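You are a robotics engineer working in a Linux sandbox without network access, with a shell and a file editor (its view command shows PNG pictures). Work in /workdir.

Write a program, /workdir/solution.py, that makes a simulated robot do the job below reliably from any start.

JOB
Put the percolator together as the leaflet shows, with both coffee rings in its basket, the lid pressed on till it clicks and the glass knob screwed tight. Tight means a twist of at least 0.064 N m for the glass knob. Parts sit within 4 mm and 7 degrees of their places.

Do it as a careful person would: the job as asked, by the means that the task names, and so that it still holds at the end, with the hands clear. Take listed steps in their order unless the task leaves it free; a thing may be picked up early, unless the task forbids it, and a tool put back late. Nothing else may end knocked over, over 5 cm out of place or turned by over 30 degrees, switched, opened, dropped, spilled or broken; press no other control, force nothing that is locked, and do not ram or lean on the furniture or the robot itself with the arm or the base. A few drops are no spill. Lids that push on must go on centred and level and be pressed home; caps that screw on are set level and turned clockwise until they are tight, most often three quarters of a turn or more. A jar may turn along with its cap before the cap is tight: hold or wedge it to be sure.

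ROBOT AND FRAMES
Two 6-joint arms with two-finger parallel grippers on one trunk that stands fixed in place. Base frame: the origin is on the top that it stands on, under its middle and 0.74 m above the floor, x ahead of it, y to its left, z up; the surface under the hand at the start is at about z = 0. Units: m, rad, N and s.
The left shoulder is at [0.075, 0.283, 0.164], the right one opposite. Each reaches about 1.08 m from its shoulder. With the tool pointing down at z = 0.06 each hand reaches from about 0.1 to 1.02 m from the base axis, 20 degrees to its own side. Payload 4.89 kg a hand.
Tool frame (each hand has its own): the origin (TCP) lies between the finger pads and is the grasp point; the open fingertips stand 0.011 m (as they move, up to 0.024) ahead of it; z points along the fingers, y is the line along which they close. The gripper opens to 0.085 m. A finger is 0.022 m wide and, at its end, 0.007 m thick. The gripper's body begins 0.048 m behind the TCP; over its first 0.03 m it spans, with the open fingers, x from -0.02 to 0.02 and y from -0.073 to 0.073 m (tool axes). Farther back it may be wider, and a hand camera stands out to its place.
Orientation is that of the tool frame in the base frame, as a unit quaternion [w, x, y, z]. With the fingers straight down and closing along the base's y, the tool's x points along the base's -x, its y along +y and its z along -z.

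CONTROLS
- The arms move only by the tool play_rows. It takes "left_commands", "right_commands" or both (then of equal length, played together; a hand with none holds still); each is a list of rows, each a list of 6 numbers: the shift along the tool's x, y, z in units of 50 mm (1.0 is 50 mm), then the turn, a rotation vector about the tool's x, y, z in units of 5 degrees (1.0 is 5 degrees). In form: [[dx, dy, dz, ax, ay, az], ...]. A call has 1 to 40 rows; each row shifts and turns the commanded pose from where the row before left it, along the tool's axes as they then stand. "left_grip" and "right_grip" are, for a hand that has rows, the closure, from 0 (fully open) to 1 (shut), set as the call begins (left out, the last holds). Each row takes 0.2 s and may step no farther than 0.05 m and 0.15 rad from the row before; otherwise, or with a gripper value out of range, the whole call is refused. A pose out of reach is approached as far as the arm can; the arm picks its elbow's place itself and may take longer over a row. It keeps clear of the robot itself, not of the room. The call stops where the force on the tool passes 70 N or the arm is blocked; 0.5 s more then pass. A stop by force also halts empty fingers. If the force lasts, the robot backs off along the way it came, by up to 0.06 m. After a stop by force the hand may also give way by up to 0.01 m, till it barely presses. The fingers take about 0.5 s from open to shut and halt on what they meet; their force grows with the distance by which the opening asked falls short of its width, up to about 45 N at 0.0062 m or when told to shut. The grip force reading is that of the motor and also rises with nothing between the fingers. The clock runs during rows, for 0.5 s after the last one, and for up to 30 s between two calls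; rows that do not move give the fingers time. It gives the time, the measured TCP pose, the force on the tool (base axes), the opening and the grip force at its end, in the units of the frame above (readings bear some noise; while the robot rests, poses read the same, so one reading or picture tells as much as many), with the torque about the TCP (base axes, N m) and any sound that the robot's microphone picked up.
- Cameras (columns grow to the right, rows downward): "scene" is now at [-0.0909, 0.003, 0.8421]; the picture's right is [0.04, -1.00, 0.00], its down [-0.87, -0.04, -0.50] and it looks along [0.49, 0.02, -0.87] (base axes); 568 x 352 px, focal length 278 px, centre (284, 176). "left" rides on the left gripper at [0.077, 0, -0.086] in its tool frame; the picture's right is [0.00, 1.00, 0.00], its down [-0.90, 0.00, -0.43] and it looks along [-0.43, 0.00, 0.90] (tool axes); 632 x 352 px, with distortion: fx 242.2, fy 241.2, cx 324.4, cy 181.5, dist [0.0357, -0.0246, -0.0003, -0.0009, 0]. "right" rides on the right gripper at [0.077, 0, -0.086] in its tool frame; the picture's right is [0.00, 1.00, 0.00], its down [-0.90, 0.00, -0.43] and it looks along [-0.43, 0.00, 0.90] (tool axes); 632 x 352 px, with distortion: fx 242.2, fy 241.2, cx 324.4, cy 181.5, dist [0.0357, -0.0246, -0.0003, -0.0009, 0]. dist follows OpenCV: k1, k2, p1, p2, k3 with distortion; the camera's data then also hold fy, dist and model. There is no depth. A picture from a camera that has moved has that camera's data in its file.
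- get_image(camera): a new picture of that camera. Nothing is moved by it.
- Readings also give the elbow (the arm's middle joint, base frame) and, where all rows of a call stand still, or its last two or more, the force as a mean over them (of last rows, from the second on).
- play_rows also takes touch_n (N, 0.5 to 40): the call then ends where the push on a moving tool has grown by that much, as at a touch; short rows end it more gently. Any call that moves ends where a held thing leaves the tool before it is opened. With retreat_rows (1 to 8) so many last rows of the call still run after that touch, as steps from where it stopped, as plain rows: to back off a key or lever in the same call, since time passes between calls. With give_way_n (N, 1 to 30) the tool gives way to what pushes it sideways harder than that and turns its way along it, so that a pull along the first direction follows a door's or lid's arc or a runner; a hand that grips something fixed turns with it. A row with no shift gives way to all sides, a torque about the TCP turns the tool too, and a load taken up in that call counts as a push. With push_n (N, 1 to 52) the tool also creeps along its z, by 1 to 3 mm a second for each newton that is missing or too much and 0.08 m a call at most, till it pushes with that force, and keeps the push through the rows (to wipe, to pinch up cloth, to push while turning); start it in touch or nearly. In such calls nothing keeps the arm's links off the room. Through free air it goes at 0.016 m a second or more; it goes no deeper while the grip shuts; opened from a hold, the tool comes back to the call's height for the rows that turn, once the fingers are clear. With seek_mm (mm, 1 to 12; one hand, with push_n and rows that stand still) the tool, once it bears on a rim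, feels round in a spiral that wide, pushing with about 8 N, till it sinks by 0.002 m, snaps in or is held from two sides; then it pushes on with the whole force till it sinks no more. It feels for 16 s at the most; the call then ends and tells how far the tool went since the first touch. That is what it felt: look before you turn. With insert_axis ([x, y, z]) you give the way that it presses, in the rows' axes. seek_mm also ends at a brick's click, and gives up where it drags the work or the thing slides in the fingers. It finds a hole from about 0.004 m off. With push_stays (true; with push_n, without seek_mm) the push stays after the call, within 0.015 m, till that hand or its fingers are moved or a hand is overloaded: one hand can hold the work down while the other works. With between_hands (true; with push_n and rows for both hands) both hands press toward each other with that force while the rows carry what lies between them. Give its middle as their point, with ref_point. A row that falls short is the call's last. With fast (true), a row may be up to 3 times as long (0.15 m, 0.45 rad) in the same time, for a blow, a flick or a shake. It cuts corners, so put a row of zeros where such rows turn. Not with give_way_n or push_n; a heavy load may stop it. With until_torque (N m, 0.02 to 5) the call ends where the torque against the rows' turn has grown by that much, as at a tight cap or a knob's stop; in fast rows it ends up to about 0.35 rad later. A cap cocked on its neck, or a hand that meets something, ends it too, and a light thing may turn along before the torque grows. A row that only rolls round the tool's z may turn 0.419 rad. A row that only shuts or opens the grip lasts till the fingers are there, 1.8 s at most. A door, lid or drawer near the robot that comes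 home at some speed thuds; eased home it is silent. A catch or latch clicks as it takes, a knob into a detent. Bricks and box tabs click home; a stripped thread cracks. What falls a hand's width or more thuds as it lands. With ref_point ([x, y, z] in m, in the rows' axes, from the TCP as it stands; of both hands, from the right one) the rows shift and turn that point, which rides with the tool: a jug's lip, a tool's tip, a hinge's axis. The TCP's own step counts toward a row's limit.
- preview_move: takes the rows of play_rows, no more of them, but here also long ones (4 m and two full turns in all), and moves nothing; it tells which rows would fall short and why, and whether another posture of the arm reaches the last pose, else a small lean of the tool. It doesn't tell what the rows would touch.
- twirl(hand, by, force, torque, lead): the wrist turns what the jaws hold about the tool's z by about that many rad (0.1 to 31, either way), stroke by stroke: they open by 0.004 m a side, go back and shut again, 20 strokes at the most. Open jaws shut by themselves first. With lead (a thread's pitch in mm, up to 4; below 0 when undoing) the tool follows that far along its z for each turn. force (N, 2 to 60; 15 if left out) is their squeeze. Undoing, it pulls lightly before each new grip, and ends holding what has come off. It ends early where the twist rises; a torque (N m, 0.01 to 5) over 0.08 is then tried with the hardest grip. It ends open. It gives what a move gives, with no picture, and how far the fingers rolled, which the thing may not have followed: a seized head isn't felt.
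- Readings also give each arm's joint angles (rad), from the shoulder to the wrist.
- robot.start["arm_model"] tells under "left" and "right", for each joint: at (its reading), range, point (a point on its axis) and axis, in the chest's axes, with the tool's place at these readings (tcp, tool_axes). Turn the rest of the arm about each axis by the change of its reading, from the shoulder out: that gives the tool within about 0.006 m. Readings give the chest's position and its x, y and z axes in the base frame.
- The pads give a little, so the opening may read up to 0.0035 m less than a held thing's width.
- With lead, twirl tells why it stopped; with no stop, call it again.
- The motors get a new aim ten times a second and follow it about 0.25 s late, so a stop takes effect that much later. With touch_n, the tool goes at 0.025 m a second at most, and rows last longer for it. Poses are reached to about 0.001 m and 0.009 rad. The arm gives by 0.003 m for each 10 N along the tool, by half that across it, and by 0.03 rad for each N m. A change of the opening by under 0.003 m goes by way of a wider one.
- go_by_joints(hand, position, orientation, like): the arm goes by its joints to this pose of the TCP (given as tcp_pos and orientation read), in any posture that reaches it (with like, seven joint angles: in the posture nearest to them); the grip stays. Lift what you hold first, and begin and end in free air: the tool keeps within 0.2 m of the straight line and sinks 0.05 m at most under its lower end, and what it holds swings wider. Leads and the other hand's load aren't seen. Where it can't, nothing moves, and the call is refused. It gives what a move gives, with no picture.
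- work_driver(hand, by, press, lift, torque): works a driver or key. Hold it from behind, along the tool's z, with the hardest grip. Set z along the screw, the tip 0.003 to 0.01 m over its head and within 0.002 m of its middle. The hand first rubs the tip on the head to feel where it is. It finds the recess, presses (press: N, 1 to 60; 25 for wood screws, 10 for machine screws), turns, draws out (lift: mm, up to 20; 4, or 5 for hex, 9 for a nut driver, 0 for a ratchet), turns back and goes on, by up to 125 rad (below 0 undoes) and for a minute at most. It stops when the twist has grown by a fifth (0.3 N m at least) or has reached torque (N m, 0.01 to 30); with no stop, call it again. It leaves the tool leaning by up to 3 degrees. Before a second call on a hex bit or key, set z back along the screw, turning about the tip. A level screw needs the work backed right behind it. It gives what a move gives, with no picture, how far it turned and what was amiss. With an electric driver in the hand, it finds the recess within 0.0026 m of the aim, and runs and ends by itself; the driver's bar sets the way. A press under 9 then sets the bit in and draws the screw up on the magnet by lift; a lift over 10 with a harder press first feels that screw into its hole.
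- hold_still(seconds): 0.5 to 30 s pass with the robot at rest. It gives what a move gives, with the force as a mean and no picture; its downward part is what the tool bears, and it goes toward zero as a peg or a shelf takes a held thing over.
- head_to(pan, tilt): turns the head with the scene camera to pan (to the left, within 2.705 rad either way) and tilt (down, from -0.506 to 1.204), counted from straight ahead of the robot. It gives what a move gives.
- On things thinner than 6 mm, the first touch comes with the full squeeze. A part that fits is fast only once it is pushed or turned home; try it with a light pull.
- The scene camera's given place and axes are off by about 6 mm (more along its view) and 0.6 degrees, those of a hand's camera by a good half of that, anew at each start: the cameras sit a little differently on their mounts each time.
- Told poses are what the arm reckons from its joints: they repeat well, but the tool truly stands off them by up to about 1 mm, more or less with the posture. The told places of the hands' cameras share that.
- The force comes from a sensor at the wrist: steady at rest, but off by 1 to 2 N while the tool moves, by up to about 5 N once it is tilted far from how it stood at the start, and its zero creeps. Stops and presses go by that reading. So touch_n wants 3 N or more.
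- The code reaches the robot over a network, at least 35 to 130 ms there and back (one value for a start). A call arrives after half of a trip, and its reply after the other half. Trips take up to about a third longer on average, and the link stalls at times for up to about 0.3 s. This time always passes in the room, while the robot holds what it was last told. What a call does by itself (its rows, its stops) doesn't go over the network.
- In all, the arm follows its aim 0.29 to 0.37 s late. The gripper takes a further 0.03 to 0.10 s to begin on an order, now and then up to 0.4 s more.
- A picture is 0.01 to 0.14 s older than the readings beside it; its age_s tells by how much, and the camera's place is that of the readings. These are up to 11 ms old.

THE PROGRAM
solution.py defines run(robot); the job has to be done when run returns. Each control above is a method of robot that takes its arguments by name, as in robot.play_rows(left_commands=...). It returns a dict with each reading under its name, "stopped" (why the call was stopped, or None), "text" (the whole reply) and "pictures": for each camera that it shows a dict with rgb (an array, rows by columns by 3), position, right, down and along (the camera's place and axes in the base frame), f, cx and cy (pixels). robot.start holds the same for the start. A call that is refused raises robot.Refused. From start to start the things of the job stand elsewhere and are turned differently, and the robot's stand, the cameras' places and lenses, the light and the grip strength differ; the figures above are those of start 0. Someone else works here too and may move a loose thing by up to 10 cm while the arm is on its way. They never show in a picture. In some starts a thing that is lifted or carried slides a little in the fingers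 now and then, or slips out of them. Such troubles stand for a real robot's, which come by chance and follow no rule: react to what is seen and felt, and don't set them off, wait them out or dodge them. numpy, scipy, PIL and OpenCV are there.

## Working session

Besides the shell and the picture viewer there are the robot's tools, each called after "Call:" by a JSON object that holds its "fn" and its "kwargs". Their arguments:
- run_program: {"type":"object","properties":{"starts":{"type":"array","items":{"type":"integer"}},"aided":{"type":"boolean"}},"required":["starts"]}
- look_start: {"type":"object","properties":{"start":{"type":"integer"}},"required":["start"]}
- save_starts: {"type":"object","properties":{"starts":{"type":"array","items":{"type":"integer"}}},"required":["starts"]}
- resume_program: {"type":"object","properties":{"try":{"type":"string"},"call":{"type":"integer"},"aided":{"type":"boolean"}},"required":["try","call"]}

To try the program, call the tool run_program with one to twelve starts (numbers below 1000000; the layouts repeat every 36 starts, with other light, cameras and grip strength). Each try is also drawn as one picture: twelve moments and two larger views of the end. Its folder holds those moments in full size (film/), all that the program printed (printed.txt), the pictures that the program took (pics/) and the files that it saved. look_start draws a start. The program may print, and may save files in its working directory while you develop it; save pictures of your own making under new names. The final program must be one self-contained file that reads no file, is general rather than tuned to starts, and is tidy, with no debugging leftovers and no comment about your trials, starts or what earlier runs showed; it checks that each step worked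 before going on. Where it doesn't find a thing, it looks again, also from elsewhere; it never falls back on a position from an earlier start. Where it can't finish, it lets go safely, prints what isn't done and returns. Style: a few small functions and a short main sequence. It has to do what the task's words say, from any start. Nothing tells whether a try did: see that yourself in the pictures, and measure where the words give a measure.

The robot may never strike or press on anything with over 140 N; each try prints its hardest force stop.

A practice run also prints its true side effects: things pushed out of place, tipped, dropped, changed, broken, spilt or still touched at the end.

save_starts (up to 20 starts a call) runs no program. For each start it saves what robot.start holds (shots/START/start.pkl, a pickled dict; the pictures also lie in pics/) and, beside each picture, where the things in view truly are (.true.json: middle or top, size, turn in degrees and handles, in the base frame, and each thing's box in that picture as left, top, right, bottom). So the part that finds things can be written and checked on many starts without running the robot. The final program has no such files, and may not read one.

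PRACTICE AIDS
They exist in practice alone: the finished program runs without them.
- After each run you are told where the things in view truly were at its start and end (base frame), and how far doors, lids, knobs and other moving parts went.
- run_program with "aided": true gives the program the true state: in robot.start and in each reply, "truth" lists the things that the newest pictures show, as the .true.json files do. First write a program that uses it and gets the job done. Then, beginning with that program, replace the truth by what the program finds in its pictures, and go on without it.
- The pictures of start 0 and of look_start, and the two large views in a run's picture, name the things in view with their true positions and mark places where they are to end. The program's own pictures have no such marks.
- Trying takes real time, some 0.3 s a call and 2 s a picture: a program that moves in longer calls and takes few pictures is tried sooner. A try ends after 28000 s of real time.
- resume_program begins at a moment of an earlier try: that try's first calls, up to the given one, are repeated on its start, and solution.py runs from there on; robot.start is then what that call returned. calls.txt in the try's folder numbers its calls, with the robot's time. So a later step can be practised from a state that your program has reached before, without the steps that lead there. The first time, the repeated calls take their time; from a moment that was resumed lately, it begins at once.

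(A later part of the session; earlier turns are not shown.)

Call:
{"fn": "run_program", "kwargs": {"starts": [24,27,28,29,30,20], "aided": true}}

```text
start 24: the program ran to its end; ended at 321 s after 186 calls; force stops 0; side effects: none; picture: runs/024_start24/film.png
truly, at the start (base frame, m): percolator pot middle [0.348, 0.074, 0.08], turned 167.0 degrees; pump stem middle [0.18, 0.085, 0.084], turned 87.0 degrees; basket spring middle [0.359, 0.235, 0.01], turned -23.0 degrees; coffee basket middle [0.469, 0.399, 0.027], turned 172.0 degrees; coffee filter ring middle [0.29, 0.229, 0.011], turned 58.0 degrees; coffee filter ring middle [0.358, 0.46, 0.011], turned -114.0 degrees; spreader plate middle [0.12, -0.055, 0.011], turned 24.0 degrees; percolator lid middle [0.344, -0.199, 0.019], turned 98.0 degrees; glass knob middle [0.052, -0.243, 0.016], turned 67.0 degrees; percolator leaflet middle [0.579, 0.021, 0.133], turned -89.0 degrees
truly, at the end (base frame, m): percolator pot middle [0.348, 0.074, 0.08], turned 167.0 degrees; pump stem middle [0.085, 0.19, 0.022], turned 52.0 degrees; basket spring middle [0.342, 0.202, 0.01], turned -7.0 degrees; coffee basket middle [0.255, 0.253, 0.039], turned 36.0 degrees; coffee filter ring middle [0.29, 0.228, 0.011], turned 54.0 degrees; coffee filter ring middle [0.358, 0.46, 0.011], turned -114.0 degrees; spreader plate middle [0.121, -0.057, 0.011], turned 18.0 degrees; percolator lid middle [0.202, -0.118, 0.029], turned 140.0 degrees; glass knob middle [0.199, -0.125, 0.016], turned -169.0 degrees; percolator leaflet middle [0.579, 0.021, 0.133], turned -89.0 degrees

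start 27: the program ran to its end; ended at 318 s after 187 calls; force stops 0; side effects: none; picture: runs/024_start27/film.png
truly, at the start (base frame, m): percolator pot middle [0.204, -0.036, 0.08], turned 109.0 degrees; pump stem middle [0.189, 0.203, 0.084], turned -175.0 degrees; basket spring middle [0.36, 0.061, 0.01], turned -160.0 degrees; coffee basket middle [0.36, 0.304, 0.027], turned 135.0 degrees; coffee filter ring middle [0.383, 0.141, 0.011], turned 89.0 degrees; coffee filter ring middle [0.3, 0.437, 0.011], turned 113.0 degrees; spreader plate middle [0.227, -0.402, 0.011], turned 166.0 degrees; percolator lid middle [0.409, -0.153, 0.019], turned -161.0 degrees; glass knob middle [0.347, -0.298, 0.016], turned -66.0 degrees; percolator leaflet middle [0.609, 0.052, 0.133], turned -90.0 degrees
truly, at the end (base frame, m): percolator pot middle [0.204, -0.036, 0.08], turned 109.0 degrees; pump stem middle [0.191, 0.194, 0.084], turned -176.0 degrees; basket spring middle [0.36, 0.061, 0.01], turned -164.0 degrees; coffee basket middle [0.36, 0.303, 0.027], turned 139.0 degrees; coffee filter ring middle [0.382, 0.142, 0.011], turned 76.0 degrees; coffee filter ring middle [0.3, 0.437, 0.011], turned 113.0 degrees; spreader plate middle [0.165, -0.166, 0.011], turned -121.0 degrees; percolator lid middle [0.368, -0.137, 0.019], turned -153.0 degrees; glass knob middle [0.287, -0.21, 0.016], turned 20.0 degrees

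start 28: the program ran to its end; ended at 264 s after 150 calls; force stops 0; side effects: none; picture: runs/024_start28/film.png
truly, at the start (base frame, m): percolator pot middle [0.362, -0.036, 0.08], turned -29.0 degrees; pump stem middle [0.364, 0.154, 0.084], turned 160.0 degrees; basket spring middle [0.502, 0.344, 0.01], turned 65.0 degrees; coffee basket middle [0.42, 0.275, 0.027], turned 8.0 degrees; coffee filter ring middle [0.19, 0.098, 0.011], turned -121.0 degrees; coffee filter ring middle [0.267, 0.282, 0.011], turned -166.0 degrees; spreader plate middle [0.356, -0.199, 0.011], turned 90.0 degrees; percolator lid middle [0.443, -0.371, 0.019], turned -168.0 degrees; glass knob middle [0.163, -0.091, 0.016], turned -25.0 degrees; percolator leaflet middle [0.655, -0.085, 0.133], turned -90.0 degrees
truly, at the end (base frame, m): percolator pot middle [0.362, -0.037, 0.08], turned -28.0 degrees; pump stem middle [0.515, 0.167, 0.022], turned -153.0 degrees; basket spring middle [0.429, 0.109, 0.006], turned -105.0 degrees; coffee basket middle [0.288, 0.103, 0.04], turned -8.0 degrees; coffee filter ring middle [0.218, 0.077, 0.011], turned -106.0 degrees; coffee filter ring middle [0.267, 0.282, 0.011], turned -166.0 degrees; spreader plate middle [0.357, -0.199, 0.011], turned 90.0 degrees; percolator lid middle [0.357, -0.199, 0.019], turned -128.0 degrees; glass knob middle [0.074, -0.089, 0.016], turned -31.0 degrees; percolator leaflet middle [0.655, -0.085, 0.133], turned -90.0 degrees

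start 29: the program ran to its end; ended at 297 s after 182 calls; force stops 0; side effects: none; picture: runs/024_start29/film.png
truly, at the start (base frame, m): percolator pot middle [0.238, 0.093, 0.08], turned 166.0 degrees; pump stem middle [0.433, 0.076, 0.084], turned -100.0 degrees; basket spring middle [0.395, 0.355, 0.01], turned -179.0 degrees; coffee basket middle [0.426, 0.212, 0.027], turned 78.0 degrees; coffee filter ring middle [0.241, 0.298, 0.011], turned -39.0 degrees; coffee filter ring middle [0.398, 0.473, 0.011], turned 25.0 degrees; spreader plate middle [0.263, -0.264, 0.011], turned -50.0 degrees; percolator lid middle [0.378, -0.091, 0.019], turned 94.0 degrees; glass knob middle [0.371, -0.295, 0.016], turned 14.0 degrees; percolator leaflet middle [0.631, 0.019, 0.133], turned -85.0 degrees
truly, at the end (base frame, m): percolator pot middle [0.238, 0.093, 0.08], turned 166.0 degrees; pump stem middle [0.288, 0.198, 0.022], turned 90.0 degrees; basket spring middle [0.228, 0.159, 0.011], turned -146.0 degrees; coffee basket middle [0.454, 0.165, 0.027], turned 75.0 degrees; coffee filter ring middle [0.288, 0.234, 0.011], turned -51.0 degrees; coffee filter ring middle [0.398, 0.473, 0.011], turned 25.0 degrees; spreader plate middle [0.262, -0.264, 0.011], turned -46.0 degrees; percolator lid middle [0.377, -0.089, 0.019], turned 98.0 degrees; glass knob middle [0.358, -0.201, 0.016], turned 73.0 degrees

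start 30: the program ran to its end; ended at 300 s after 178 calls; force stops 0; side effects: none; picture: runs/024_start30/film.png
truly, at the start (base frame, m): percolator pot middle [0.181, -0.026, 0.08], turned 163.0 degrees; pump stem middle [0.357, 0.259, 0.084], turned 106.0 degrees; basket spring middle [0.444, 0.25, 0.01], turned -161.0 degrees; coffee basket middle [0.2, 0.378, 0.027], turned 47.0 degrees; coffee filter ring middle [0.323, 0.122, 0.011], turned 150.0 degrees; coffee filter ring middle [0.317, 0.389, 0.011], turned 65.0 degrees; spreader plate middle [0.432, -0.28, 0.011], turned -39.0 degrees; percolator lid middle [0.418, -0.07, 0.019], turned 169.0 degrees; glass knob middle [0.229, -0.235, 0.016], turned 24.0 degrees; percolator leaflet middle [0.642, -0.041, 0.133], turned -95.0 degrees
truly, at the end (base frame, m): percolator pot middle [0.181, -0.026, 0.08], turned 163.0 degrees; pump stem middle [0.357, 0.259, 0.084], turned 101.0 degrees; basket spring middle [0.443, 0.25, 0.01], turned -165.0 degrees; coffee basket middle [0.384, 0.366, 0.027], turned 28.0 degrees; coffee filter ring middle [0.295, 0.101, 0.011], turned 148.0 degrees; coffee filter ring middle [0.315, 0.389, 0.011], turned 64.0 degrees; spreader plate middle [0.431, -0.28, 0.011], turned -47.0 degrees; percolator lid middle [0.382, -0.07, 0.019], turned 177.0 degrees; glass knob middle [0.166, -0.115, 0.016], turned -132.0 degrees

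start 20: the program ran to its end; ended at 329 s after 204 calls; force stops 0; side effects: none; picture: runs/024_start20/film.png
truly, at the start (base frame, m): percolator pot middle [0.272, -0.13, 0.08], turned -168.0 degrees; pump stem middle [0.353, 0.103, 0.084], turned 167.0 degrees; basket spring middle [0.261, 0.281, 0.01], turned -12.0 degrees; coffee basket middle [0.16, 0.144, 0.027], turned 119.0 degrees; coffee filter ring middle [0.454, 0.183, 0.011], turned 11.0 degrees; coffee filter ring middle [0.341, 0.23, 0.011], turned 40.0 degrees; spreader plate middle [0.45, -0.112, 0.011], turned 153.0 degrees; percolator lid middle [0.357, -0.451, 0.019], turned 166.0 degrees; glass knob middle [0.223, -0.328, 0.016], turned -9.0 degrees; percolator leaflet middle [0.653, 0.025, 0.133], turned -92.0 degrees
truly, at the end (base frame, m): percolator pot middle [0.272, -0.13, 0.08], turned -168.0 degrees; pump stem middle [0.235, 0.057, 0.022], turned -146.0 degrees; basket spring middle [0.298, 0.069, 0.01], turned -7.0 degrees; coffee basket middle [0.149, 0.169, 0.027], turned 128.0 degrees; coffee filter ring middle [0.453, 0.183, 0.011], turned 17.0 degrees; coffee filter ring middle [0.346, 0.228, 0.011], turned 37.0 degrees; spreader plate middle [0.514, -0.202, 0.011], turned 79.0 degrees; percolator lid middle [0.422, -0.457, 0.019], turned 166.0 degrees; glass knob middle [0.178, -0.299, 0.016], turned 90.0 degrees
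```

```bash
cd /workdir && cat runs/024*/log.txt | sort
```

```text
basket foot 0.10 k 2 12 topot 0.30 ('went 0.01', 0, [0.0, 0.054])
basket foot 0.10 k 2 18 topot 0.38 ('went 0.00', 0, [0.0, 0.054])
basket foot 0.20 k 17 18 topot 0.09 ('went 0.12', 161, [-0.004, 0.081])
basket foot 0.21 k 17 18 topot 0.09 ('went 0.05', 90, [0.0, 0.08])
first ring foot 0.07 k 1 14 topot 0.17 ('went 0.00', 0, [0.0, 0.022])
first ring foot 0.14 k 3 20 topot 0.35 ('went 0.00', 0, [0.0, 0.022])
first ring foot 0.17 k 4 14 topot 0.26 ('went 0.00', 0, [0.0, 0.022])
first ring foot 0.20 k 6 12 topot 0.17 ('went 0.01', 0, [0.0, 0.022])
first ring foot 0.20 k 7 12 topot 0.15 ('went 0.00', 0, [0.0, 0.022])
first ring foot 0.20 k 7 12 topot 0.16 ('went 0.00', 0, [0.0, 0.022])
knob foot 0.20 k 14 36 topot 0.31 ('went 0.00', 0, [0.0, 0.033])
knob foot 0.20 k 18 36 topot 0.18 ('went 0.00', 0, [0.0, 0.033])
knob foot 0.21 k 29 30 topot 0.09 ('went 0.00', 0, [0.0, 0.033])
knob foot 0.28 k 27 32 topot 0.12 ('went 0.13', 0, [0.0, 0.033])
knob foot 0.28 k 28 38 topot 0.10 ('went 0.12', 0, [0.0, 0.033])
lid foot 0.07 k 1 14 topot 0.22 ('went 0.00', 0, [0.0, 0.038])
lid foot 0.20 k 11 12 topot 0.09 ('went 0.16', 13, [-0.003, 0.06])
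lid foot 0.20 k 14 18 topot 0.13 ('went 0.04', 0, [0.0, 0.038])
lid foot 0.20 k 7 15 topot 0.18 ('went 0.00', 0, [0.0, 0.038])
lid foot 0.28 k 8 19 topot 0.20 ('went 0.01', 0, [0.0, 0.038])
spreader foot 0.10 k 2 18 topot 0.34 ('went 0.00', 0, [0.0, 0.022])
spreader foot 0.20 k 17 18 topot 0.09 ('went 0.03', 0, [0.0, 0.022])
spreader foot 0.20 k 5 12 topot 0.27 ('went 0.00', 0, [0.0, 0.022])
spreader foot 0.21 k 14 24 topot 0.05 ('went 0.19', 0, [0.0, 0.022])
spreader foot 0.25 k 6 20 topot 0.35 ('went 0.00', 0, [0.0, 0.022])
spring foot 0.06 k 1 12 topot 0.19 ('went 0.00', 0, [0.0, 0.02])
spring foot 0.20 k 14 18 topot 0.13 ('went 0.00', 0, [0.0, 0.02])
spring foot 0.20 k 5 30 topot 0.37 ('went 0.00', 0, [0.0, 0.02])
spring foot 0.28 k 11 20 topot 0.13 ('went 0.00', 0, [0.0, 0.02])
spring foot 0.28 k 14 20 topot 0.21 ('went 0.01', 0, [0.0, 0.02])
spring foot 0.28 k 17 20 topot 0.10 ('went 0.00', 0, [0.0, 0.02])
stem foot 0.07 k 1 12 topot 0.25 ('went 0.01', 0, [0.0, 0.168])
stem foot 0.13 k 3 18 topot 0.33 ('went 0.00', 0, [0.0, 0.168])
stem foot 0.20 k 11 12 topot 0.09 ('went 0.10', 103, [-0.048, 0.091])
stem foot 0.20 k 7 12 topot 0.15 ('went 0.18', 103, [-0.042, 0.085])
stem foot 0.20 k 9 16 topot 0.10 ('went 0.12', 103, [-0.051, 0.094])
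stem foot 0.21 k 8 12 topot 0.12 ('went 0.18', 103, [-0.05, 0.094])
```

```bash
cd /workdir && ls dev dev/ver && cat dev/build.sh
```

```text
dev:
a1.py
a2.py
a3.py
a4.py
build.sh
collect.py
data.py
e1.py
e10.py
e11.py
e2.py
e2e.pkl
e3.py
e4.py
e5.py
e6.py
e7.py
e8.py
e9.py
geo.py
lay.png
lib0.py
m0.png
m1.png
m2.png
mont.py
motion.py
mounts.pkl
ov.py
ov.txt
ov2.py
p_head.py
p_motion.py
p_task.py
p_vision.py
proxy.py
rep.py
t1.py
t10.py
t11.py
t12.py
t13.py
t14.py
t15.py
t16.py
t17.py
t2.py
t3.py
t4.py
t5.py
t6.py
t7.py
t8.py
t9.py
tr.py
v.png
v0.py
v2.png
ver
vt.py

dev/ver:
v022.py
cd /workdir/dev
cat p_head.py p_motion.py p_vision.py p_task.py > ../solution.py
if [ "$1" = dev ]; then cat proxy.py >> ../solution.py; fi
python -m pyflakes ../solution.py 2>/dev/null; python -m py_compile ../solution.py; wc -l ../solution.py
```

```bash
cd /workdir && cat dev/p_head.py dev/p_motion.py
```

```text
"""Puts the percolator together: stem, spring, basket, two coffee rings, spreader, lid, knob."""
from dataclasses import dataclass, replace

import cv2
import numpy as np
from scipy.optimize import least_squares
from scipy.spatial.transform import Rotation


@dataclass(frozen=True)
class Shape:
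    """What the cameras see of a round thing: circles (radius, height), its colour and how far in from the edge that shows."""
    colour: str
    inset: float
    outline: tuple
    holes: tuple = ()


@dataclass(frozen=True)
class Part:
    """Sizes of a part in m. Mouth, release and seat count from the table, other heights from the part's foot."""
    name: str
    radius: float
    height: float
    shape: Shape
    grasp: float = 0.0     # height of the TCP when it holds the part
    width: float = 0.0     # what the fingers close on
    gap: float = 0.0       # opening of the fingers on the way to it
    mouth: float = 0.0     # where its foot first meets the work
    release: float = 0.0   # where its foot is when the fingers let go
    seat: float = 0.0      # where its foot ends up


POT = Part('pot', 0.0625, 0.160, Shape('blue', 0.002, ((0.0505, 0.160),)))
STEM = Part('stem', 0.040, 0.168, Shape('white', 0.008, ((0.0396, 0.004),)),
            0.160, 0.0066, 0.040, 0.162, 0.004, 0.004)
SPRING = Part('spring', 0.0068, 0.020, Shape('black', 0.003, ((0.0063, 0.001), (0.0063, 0.019))),
              0.033, 0.0137, 0.034, 0.172, 0.112, 0.068)
BASKET = Part('basket', 0.0395, 0.054, Shape('white', 0.002, ((0.040, 0.054),), ((0.0045, 0.054),)),
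              0.060, 0.0133, 0.030, 0.172, 0.088, 0.088)
RING = Part('first ring', 0.029, 0.022, Shape('white', 0.008, ((0.0296, 0.0205),), ((0.009, 0.022),)),
            0.031, 0.0590, 0.076, 0.172, 0.134, 0.092)
SECOND_RING = replace(RING, name='second ring', seat=0.114)
SPREADER = Part('spreader', 0.040, 0.022, Shape('white', 0.008, ((0.0413, 0.0088),), ((0.0045, 0.022),)),
                0.034, 0.0175, 0.038, 0.166, 0.136, 0.136)
LID = Part('lid', 0.0515, 0.038, Shape('blue', 0.010, ((0.0526, 0.0108),), ((0.011, 0.038),)),
           0.051, 0.0398, 0.060, 0.162, 0.153, 0.152)
KNOB = Part('knob', 0.016, 0.033, Shape('white', 0.008, ((0.0163, 0.011), (0.0145, 0.027))),
            0.0385, 0.0320, 0.056, 0.190, 0.1877, 0.183)
LEAFLET_ORDER = (STEM, SPRING, BASKET, RING, SECOND_RING, SPREADER, LID, KNOB)

STEM_TIP = Shape('bright', 0.002, ((0.0033, 0.172),))
BASKET_RIM = Shape('bright', 0.002, ((0.040, 0.142),))
SHOWS_ON_TOP = {STEM: STEM_TIP, SPRING: STEM_TIP, BASKET: BASKET_RIM, RING: BASKET_RIM, SECOND_RING: BASKET_RIM,
                SPREADER: Shape('bright', 0.008, ((0.0413, 0.1448),)),
                LID: Shape('blue', 0.010, ((0.0526, 0.1628),), ((0.011, 0.190),)),
                KNOB: Shape('bright', 0.008, ((0.0163, 0.194), (0.0145, 0.210)))}

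UP = np.array([0.0, 0.0, 1.0])
STILL = [0.0] * 6
FULL_OPENING = 0.085
CAMERA_AT = np.array([0.077, 0.0, -0.086])
CAMERA_AXES = np.array([[0.0, 1.0, 0.0], [-0.90296, 0.0, -0.42972], [-0.42972, 0.0, 0.90296]])
TRUNK = (np.zeros(2), 0.06, 1.0)
CRUISE = 0.285           # what hangs lowest passes over the leaflet at this height
UPRIGHT_REACH = 0.255    # nearer to its base an arm reaches the table only with the hand leaning
HANDLE_REACH = 0.11      # of the pot's handle, from the pot's axis
SLIDE = 0.013            # allowance for a part that slides along the fingers
LOOK_PAST = 0.06         # the TCP stands this far past a thing's axis to put the camera over it


class Trouble(Exception):
    """A step that could not be done."""


def at(xy, z):
    return np.array([xy[0], xy[1], z])


def heading(angle):
    return np.array([np.cos(angle), np.sin(angle)])


def distance(a, b):
    return float(np.hypot(a[0] - b[0], a[1] - b[1]))


def facing(yaw, lean=0.0):
    """Tool axes for fingers down and the camera behind them; lean swings the wrist forward."""
    return Rotation.from_euler('yz', [lean, yaw]).as_matrix() @ np.diag([-1.0, 1.0, -1.0])


def turn_between(a, b):
    return Rotation.from_matrix(a.T @ b).as_rotvec()


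# ---------------------------------------------------------------- moving

class Arm:
    """One arm, moved by poses (position, axes) in the base frame."""

    def __init__(self, robot, side):
        self.robot, self.side, self.reading = robot, side, robot.start
        self.sign = 1 if side == 'left' else -1
        self.base = np.array(robot.start['arm_model'][side]['point'][0][:2])
        self.aim, self.load, self.mount = self.pose(), None, np.zeros(6)

    def read(self, name):
        return self.reading[f'{self.side}_{name}']

    def pose(self):
        return np.array(self.read('tcp_pos')), Rotation.from_quat(np.roll(self.read('orientation'), -1)).as_matrix()

    def polar(self, xy):
        d = np.array(xy[:2]) - self.base
        return np.arctan2(d[1], d[0]), np.hypot(*d)

    def middle_yaw(self, xy):
        """The yaw at which the wrist is in the middle of its range over that place."""
        angle, r = self.polar(xy)
        return angle + self.sign * np.arcsin(0.133 / max(r, UPRIGHT_REACH))

    def yaw(self):
        joints, y = self.read('joint angles'), self.aim[1][:, 1]
        rough = self.sign * (joints[6] - joints[0])
        return rough + (np.arctan2(-y[0], y[1]) - rough + np.pi) % (2 * np.pi) - np.pi

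    def lean(self):
        return np.arccos(min(1.0, -self.aim[1][2, 2]))

    def look(self):
        return View(self.robot.get_image(camera=self.side)['pictures'][self.side], self.pose(), self.mount)

    def rows(self, poses, step, turn_step=0.14):
        rows, (p, axes) = [], self.aim
        for q, goal in poses:
            turn = turn_between(axes, goal)
            n = int(max(np.linalg.norm(q - p) / step, np.linalg.norm(turn) / turn_step)) + 1
            for i in range(n):
                now = axes @ Rotation.from_rotvec(turn * i / n).as_matrix()
                rows.append([*(now.T @ (q - p) / n / 0.05), *(np.degrees(turn / n) / 5)])
            p, axes = q, goal
        return np.array(rows).tolist()

    def play(self, rows, **options):
        self.reading = self.robot.play_rows(**{f'{self.side}_commands': rows}, **options)
        return self.reading['stopped']

    def reaches(self, poses):
        reply = self.robot.preview_move(**{f'{self.side}_commands': self.rows(poses, 0.5, 1.5)})
        return 'fall short' not in reply['text']

    def follow(self, poses, step=0.04, **options):
        """Goes through the poses; tells whether it arrived."""
        rows = self.rows(poses, step) + [STILL]
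        stopped = any(self.play(rows[i:i + 40], **options) for i in range(0, len(rows), 40))
        (p, axes), (goal, goal_axes) = self.pose(), poses[-1]
        aligned, off = np.linalg.norm(turn_between(axes, goal_axes)) < 0.025, np.linalg.norm(p - goal)
        self.aim = (p if stopped or off > 0.002 else goal, goal_axes if aligned else axes)
        return not stopped and aligned and off < 0.007

    def move(self, p, axes=None, **options):
        return self.follow([(np.array(p, float), self.aim[1] if axes is None else axes)], **options)

    def feel(self, p):
        """Moves slowly; tells whether it met something before p."""
        return not self.move(p, step=0.005, touch_n=4)

    def line_up(self, p, axes):
        """Comes to p along the fingers in short steps, correcting what the joints leave off."""
        for back in (0.009, 0.006, 0.003, 0.0):
            goal = p - back * axes[:, 2]
            self.move(goal, axes)
            q, now = self.pose()
            if back:
                self.aim = (goal + 0.7 * (q - goal), axes @ Rotation.from_rotvec(0.4 * turn_between(axes, now)).as_matrix())

    def grip(self, opening):
        self.play([STILL], **{f'{self.side}_grip': float(np.clip(1 - opening / FULL_OPENING, 0, 1))})
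        return self.read('opening')

    def holds(self):
        return self.load is not None and abs(self.read('opening') - self.load.width) < 0.004 and self.read('grasp_force') > 5

    def cruise(self):
        return CRUISE + (self.load.grasp if self.load else 0.03)

    def route(self, p, yaw, lean=0.0, height=None):
        """Up, round the arm's own base and clear of the trunk, then down to p."""
        (start, axes), height = self.aim, height or self.cruise()
        first = np.array([*self.polar(start), max(start[2], height), self.yaw(), self.lean()])
        last = np.array([*self.polar(p), max(p[2], height), yaw, lean])
        first[1], last[1] = max(first[1], UPRIGHT_REACH), max(last[1], UPRIGHT_REACH)
        poses = [(at(self.base + first[1] * heading(first[0]), first[2]), axes)]
        for t in np.linspace(0, 1, 7)[1:]:
            angle, r, z, *turn = first + t * (last - first)
            xy = self.base + r * heading(angle)
            xy *= max(1.0, min(0.16, np.hypot(*p[:2])) / np.hypot(*xy))
            poses.append((at(xy, z), facing(*turn)))
        return poses + [(np.array(p, float), facing(yaw, lean))]

    def travel(self, p, yaw, lean=0.0, height=None):
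        *way, last = self.route(p, yaw, lean, height)
        return self.follow(way) and self.follow([last], step=0.025)

    def park(self):
        spot = at(self.base + 0.42 * heading(self.sign * -0.15), self.cruise() + 0.045)
        if np.linalg.norm(self.aim[0] - spot) > 0.01:
            self.follow(self.route(spot, self.middle_yaw(spot)))


def tool_spheres(opening):
    """Balls (x, y, z, radius in the tool frame) that cover the hand and its camera."""
    half = opening / 2
    side = [(0, half + 0.006, 0.012, 0.012), (0, half + 0.007, -0.008, 0.014),
            (0, half / 2 + 0.028, -0.032, 0.02), (0, 0.055, -0.062, 0.022)]
    body = [(0, 0, -0.09, 0.045), (0, 0, -0.15, 0.045), (0, 0, -0.21, 0.06), (0.077, 0, -0.098, 0.034)]
    return np.array(side + [(x, -y, z, r) for x, y, z, r in side] + body)


def clearance(p, axes, opening, obstacles):
    """Least gap between the hand at that pose and upright cylinders (xy, radius, height)."""
    balls = tool_spheres(opening)
    centres = p + balls[:, :3] @ axes.T
    gaps = [np.hypot(np.maximum(np.hypot(*(centres[:, :2] - xy).T) - radius, 0),
                     np.maximum(centres[:, 2] - height, 0)) - balls[:, 3] for xy, radius, height in obstacles]
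    return float(np.min(gaps)) if gaps else 1.0


def grasp_pose(part, xy, axes):
    """TCP position at which the fingertips are as deep on the part as in an upright grasp."""
    return at(xy, part.grasp - 0.022) - 0.022 * axes[:, 2]


def hand_room(part, xy, axes, obstacles):
    """Least gap round the hand on its last stretch to the part."""
    return min(clearance(grasp_pose(part, xy, axes) - back * axes[:, 2], axes, part.gap, obstacles) for back in (0, 0.06, 0.12))


def plan_grasp(arm, part, xy, obstacles, pot, tried):
    """Yaw and lean that the arm reaches, with room round the hand. Near its base the hand has to lean."""
    angle, r = arm.polar(xy)
    middle = arm.middle_yaw(xy)
    upright = [(middle + turn, 0.0) for turn in np.arange(-2.6, 2.7, 0.2) if r > UPRIGHT_REACH - 0.05]
    leaning = [(angle + turn, lean) for turn in (0, -0.35, 0.35) for lean in (0.25, 0.42, 0.58, 0.72) if r < UPRIGHT_REACH]
    gaps = {choice: hand_room(part, xy, facing(*choice), obstacles) for choice in upright + leaning}

    def cost(choice):
        yaw, lean = choice
        from_handle = hand_room(part, xy, facing(yaw, lean), [(pot, HANDLE_REACH, POT.height)])
        awkward = lean + abs(yaw - angle) if lean else 0.2 * abs(yaw - middle)
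        return 100 * max(0.025 - gaps[choice], 0) + 40 * max(0.01 - from_handle, 0) + awkward + sum(abs(yaw - t) < 0.7 for t in tried)

    for choices, count in ((upright, 5), (leaning, 12)):
        for yaw, lean in sorted((choice for choice in choices if gaps[choice] > 0), key=cost)[:count]:
            axes = facing(yaw, lean)
            p = grasp_pose(part, xy, axes)
            if arm.reaches(arm.route(p - 0.18 * axes[:, 2], yaw, lean) + [(p - 0.006 * UP, axes)]):
                return yaw, lean
    return None
```

```bash
cd /workdir && cat dev/p_vision.py
```

```text
# ---------------------------------------------------------------- seeing

def ramp(value, low, high):
    return np.clip((value - low) / (high - low), 0, 1)


def circle(count=90):
    angles = np.linspace(0, 2 * np.pi, count, endpoint=False)
    return np.stack([np.cos(angles), np.sin(angles), 0 * angles], 1)


def sample(image, pixels):
    return cv2.remap(image, pixels.astype(np.float32), None, cv2.INTER_LINEAR, borderValue=np.nan)


class View:
    """A picture from a hand's camera, split into the colours that tell the parts from the wood."""

    def __init__(self, lens, tool_pose, mount):
        self.lens, self.tool_pose, self.mount = lens, tool_pose, mount
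        red, green, blue = np.moveaxis(cv2.GaussianBlur(lens['rgb'].astype(np.float32), (0, 0), 0.7), 2, 0) + 8
        tint, light = np.log(blue / red), np.log(red * green * blue) / 3
        lit = light > np.percentile(light, 40)
        wood = lit & (tint < np.percentile(tint[lit], 10) + 0.3)
        tint, light, wood_ratio = tint - np.median(tint[wood]), light - np.median(light[wood]), np.median((blue / red)[wood])
        self.pale, self.dark = blue - wood_ratio * red, -red / 2
        self.colours = dict(wood=ramp(tint, 0.7, 0.45) * ramp(light, -1.3, -0.9),
                            white=ramp(tint, 0.1, 0.3) * ramp(tint, 1.2, 1.0) * ramp(light, -0.8, -0.4),
                            blue=ramp(tint, 0.8, 1.1), black=ramp(light, -0.1, -0.5), bright=ramp(light, -2.0, -1.0))

    def pose(self):
        """Where the camera is and its right, down and along, with the calibrated error of its mount."""
        tcp, tool = self.tool_pose
        axes = CAMERA_AXES @ tool.T
        return tcp + tool @ CAMERA_AT + self.mount[:3] @ axes, Rotation.from_rotvec(self.mount[3:]).as_matrix() @ axes

    def project(self, points):
        lens, (eye, axes) = self.lens, self.pose()
        x, y, depth = np.moveaxis((points - eye) @ axes.T, -1, 0)
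        x, y = np.clip([x, y] / np.maximum(depth, 1e-3), -1.6, 1.6)
        (k1, k2, p1, p2, k3), s = lens['dist'], x * x + y * y
        grow = 1 + s * (k1 + s * (k2 + s * k3)) + 2 * (p1 * y + p2 * x)
        return np.stack([lens['f'] * (x * grow + p2 * s) + lens['cx'], lens['fy'] * (y * grow + p1 * s) + lens['cy']], -1)

    def edges(self, shape):
        """A picture that falls off at the shape's outline."""
        return {'black': self.dark, 'bright': -2 * self.dark}.get(shape.colour, self.pale)


def grid(low, high, step):
    return np.stack(np.meshgrid(np.arange(low[0], high[0], step), np.arange(low[1], high[1], step), [0.0]), -1)[:, :, 0]


def likeness(view, shape, places):
    """For each place of a grid, how well (0 to 1) the picture shows that shape standing there."""
    step, (radius, z) = places[0, 1, 0] - places[0, 0, 0], np.mean(shape.outline, 0)
    pixels = view.project(places + z * UP)
    reach = int((radius + 0.012) / step) + 1
    dy, dx = np.mgrid[-reach:reach + 1, -reach:reach + 1] * step
    r = np.hypot(dx, dy) + 1e-9

    def mean(image, ring_radius, factor=1.0):
        ring = np.exp(-((r - ring_radius) / 0.0015) ** 2)
        return cv2.filter2D(np.nan_to_num(image), -1, np.float32(ring * factor / ring.sum()), borderType=cv2.BORDER_CONSTANT)

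    gy, gx = np.gradient(sample(view.edges(shape), pixels), np.float32(1000 * step))
    gx, gy = np.array([gx, gy]) * np.hypot(gx, gy) / (gx * gx + gy * gy + 6)
    inner, edge, outer = (-mean(gx, at_r, dx / r) - mean(gy, at_r, dy / r) for at_r in (radius - 0.006, radius, radius + 0.006))
    score = ramp(edge - 0.25 * (np.maximum(inner, 0) + np.maximum(outer, 0)), 0, 1)
    score *= ramp(mean(sample(view.colours[shape.colour], pixels), radius - shape.inset), 0.1, 0.7)
    if z < 0.06:
        score *= ramp(mean(sample(view.colours['wood'], pixels), radius + 0.009), 0.3, 0.8)
    return score


def sight(view, shape, xy, reach):
    """The best likeness within reach of xy, and its place."""
    half = reach + shape.outline[0][0] + 0.015
    places = grid(xy - half, xy + half, 0.0015)
    score = likeness(view, shape, places) * (room(places, [(xy, reach, 0)]) < 0)
    return score.max(), places.reshape(-1, 3)[score.argmax(), :2]


def outline(view, shape, xy):
    """Points of the shape's silhouette and holes, counted from its foot, and their directions off the material."""
    out, circles, eye = circle(), np.array(shape.outline), view.pose()[0]
    spread = (out[:, :2] @ (xy - eye[:2]) + circles[:, :1]) / (eye[2] - circles[:, 1:])
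    r, z = np.concatenate([circles[spread.argmax(0)]] + [np.tile(hole, (len(out), 1)) for hole in shape.holes]).T
    return r[:, None] * np.tile(out, (1 + len(shape.holes), 1)) + z[:, None] * UP, np.concatenate([out] + [-out] * len(shape.holes))


def trace(view, shape, points, out, band):
    """The edge pixels within band of where the points should show, the edges' normals and their weights."""
    pixels = view.project(points)
    along = view.project(points + 1e-3 * np.cross(UP, out)) - pixels
    normals = along[:, ::-1] * [-1, 1] / (np.linalg.norm(along, axis=1, keepdims=True) + 1e-9)
    steps = np.arange(-band - 0.75, band + 0.76, 0.25)
    strip = sample(view.edges(shape), pixels[:, None] + steps[:, None] * normals[:, None])
    slope = np.maximum(np.nan_to_num(strip[:, :-4] - strip[:, 4:]), 0)
    best, peak = slope.argmax(1), slope.max(1)
    crest = np.maximum(slope - 0.8 * peak[:, None], 0) * (abs(np.arange(slope.shape[1]) - best[:, None]) <= 4) + 1e-9
    clear = (best > 0) & (best < slope.shape[1] - 1) & np.isfinite(strip).all(1)
    return pixels + (crest @ steps[2:-2] / crest.sum(1))[:, None] * normals, normals, clear * peak / (peak + 4)


def measure(views, shape, places, mount=None):
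    """Fits the shape's outline to the pictures, from a rough place for each, and with it the mount if that is given.

    Returns the share of the outline that the worst picture bears out, and the place."""
    slack = np.array([0.001] + ([] if mount is None else [0.01] * 3 + [0.02] * 3))
    guess = np.concatenate([np.mean(places, 0), 0 * slack])
    for band in (3, 2, 2):
        outlines = [outline(view, shape, xy) for view, xy in zip(views, places)]
        traces = [trace(view, shape, at(xy, 0) + points, out, band) for view, xy, (points, out) in zip(views, places, outlines)]

        def misses(guess):
            if mount is not None:
                mount[:] = guess[3:]
            return [((view.project(at(guess, 0) + points + guess[2] * out) - pixels) * normals).sum(1)
                    for view, (points, out), (pixels, normals, _) in zip(views, outlines, traces)]

        weights = np.array([weight for *_, weight in traces])
        guess = least_squares(lambda g: np.append(weights * misses(g), g[2:] / slack), guess,
                              loss='soft_l1', f_scale=0.3, x_scale=0.001).x
        places, borne_out = [guess[:2]] * len(views), weights * (np.abs(misses(guess)) < 1)
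    return borne_out[:, :len(circle())].mean(1).min(), places[0]


def pinpoint(view, shape, xy, reach=0.025, least=0.2):
    """The exact place of the shape if the picture shows it within reach of xy, else None."""
    score, peak = sight(view, shape, xy, reach)
    return max((measure([view], shape, [start]) for start in (peak, xy)), key=lambda fit: fit[0])[1] if score > least else None


def has_rod(views, xy):
    """Whether a thin rod stands on that place."""
    contrasts = []
    for view in views:
        across = np.cross(UP, at(xy, 0) - view.pose()[0])
        points = at(xy, 0) + np.linspace(0.035, 0.15, 24)[:, None, None] * UP
        strip = sample(view.dark, view.project(points + np.linspace(-0.009, 0.009, 19)[:, None] * across / np.linalg.norm(across)))
        sides = strip[:, :-12] + strip[:, 12:]
        contrasts.append(np.median(np.nan_to_num(abs(2 * strip[:, 6:-6] / sides - 1)), 0).max())
    return np.median(contrasts) > 0.06


def find_leaflet(views):
    """The standing leaflet as upright cylinders (xy, radius, height), from the edges of the side that faces the robot."""
    def side(y, rise, forward=0.0):
        return np.stack(np.broadcast_arrays(0.0965 * (rise - 1) - forward, y, 0.265 * rise), -1)

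    along, rise = np.linspace(-0.2, 0.2, 9), np.linspace(0.1, 0.7, 4)
    inside = np.concatenate([side(along, 0.04), side(-0.2, rise), side(0.2, rise)])
    outside = np.concatenate([side(along, 0.0, 0.012), side(-0.222, rise), side(0.222, rise)])
    places, fits = grid((0.45, -0.3), (0.8, 0.3), 0.01).reshape(-1, 1, 3), []
    for yaw in np.radians(np.arange(-30, 31, 3)):
        turn = Rotation.from_euler('z', yaw)
        score = 0
        for view in views:
            paper, beside = (sample(view.colours['white'], view.project(places + turn.apply(p))) for p in (inside, outside))
            score += np.nan_to_num(paper - beside).mean(1)
        fits.append((score.max(), turn, places[score.argmax(), 0]))
    _, turn, middle = max(fits, key=lambda fit: fit[0])
    return [((middle + turn.apply([x, y, 0]))[:2], 0.02, 0.265 * min(1.0, (0.1165 - abs(x)) / 0.0965))
            for x in np.linspace(-0.08, 0.08, 5) for y in np.linspace(-0.195, 0.195, 17)]


def room(xy, obstacles):
    """Distance of places on the table from the nearest of the cylinders."""
    return np.min([np.linalg.norm(xy[..., :2] - centre, axis=-1) - radius for centre, radius, _ in obstacles], 0)


def locate(views, wanted, obstacles, doubts):
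    """Where the wanted parts stand, as far as the pictures agree; the clearest claims its place first."""
    places = grid((-0.14, -0.68), (0.76, 0.68), 0.0025)
    free, found = room(places, obstacles) > 0.01, {}
    each = {shape: np.array([cv2.dilate(likeness(view, shape, places), np.ones((3, 3))) for view in views])
            for shape in {part.shape for part in wanted}}
    scores = {shape: np.sort(each[shape], 0)[-3:].mean(0) for shape in each}
    for shape, xy in doubts:
        if shape in scores:
            scores[shape][room(places, [(xy, 0.015, 0)]) < 0] *= 0.6
    while len(found) < len(wanted):
        part = max((part for part in wanted if part not in found), key=lambda part: (scores[part.shape] * free).max())
        score = scores[part.shape] * free
        cell = np.unravel_index(score.argmax(), score.shape)
        if score[cell] < 0.25:
            break
        best = [view for view, its in zip(views, each[part.shape]) if its[cell] > 0.6 * score[cell]]
        _, xy = measure(best, part.shape, [sight(view, part.shape, places[cell][:2], 0.01)[1] for view in best])
        away = room(places, [(places[cell][:2], part.radius + 0.025, 0)]) > 0
        if part in (STEM, SPREADER) and has_rod(best, xy) != (part is STEM):
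            scores[part.shape] *= away
        else:
            found[part], free = xy, free & away
    return found
```

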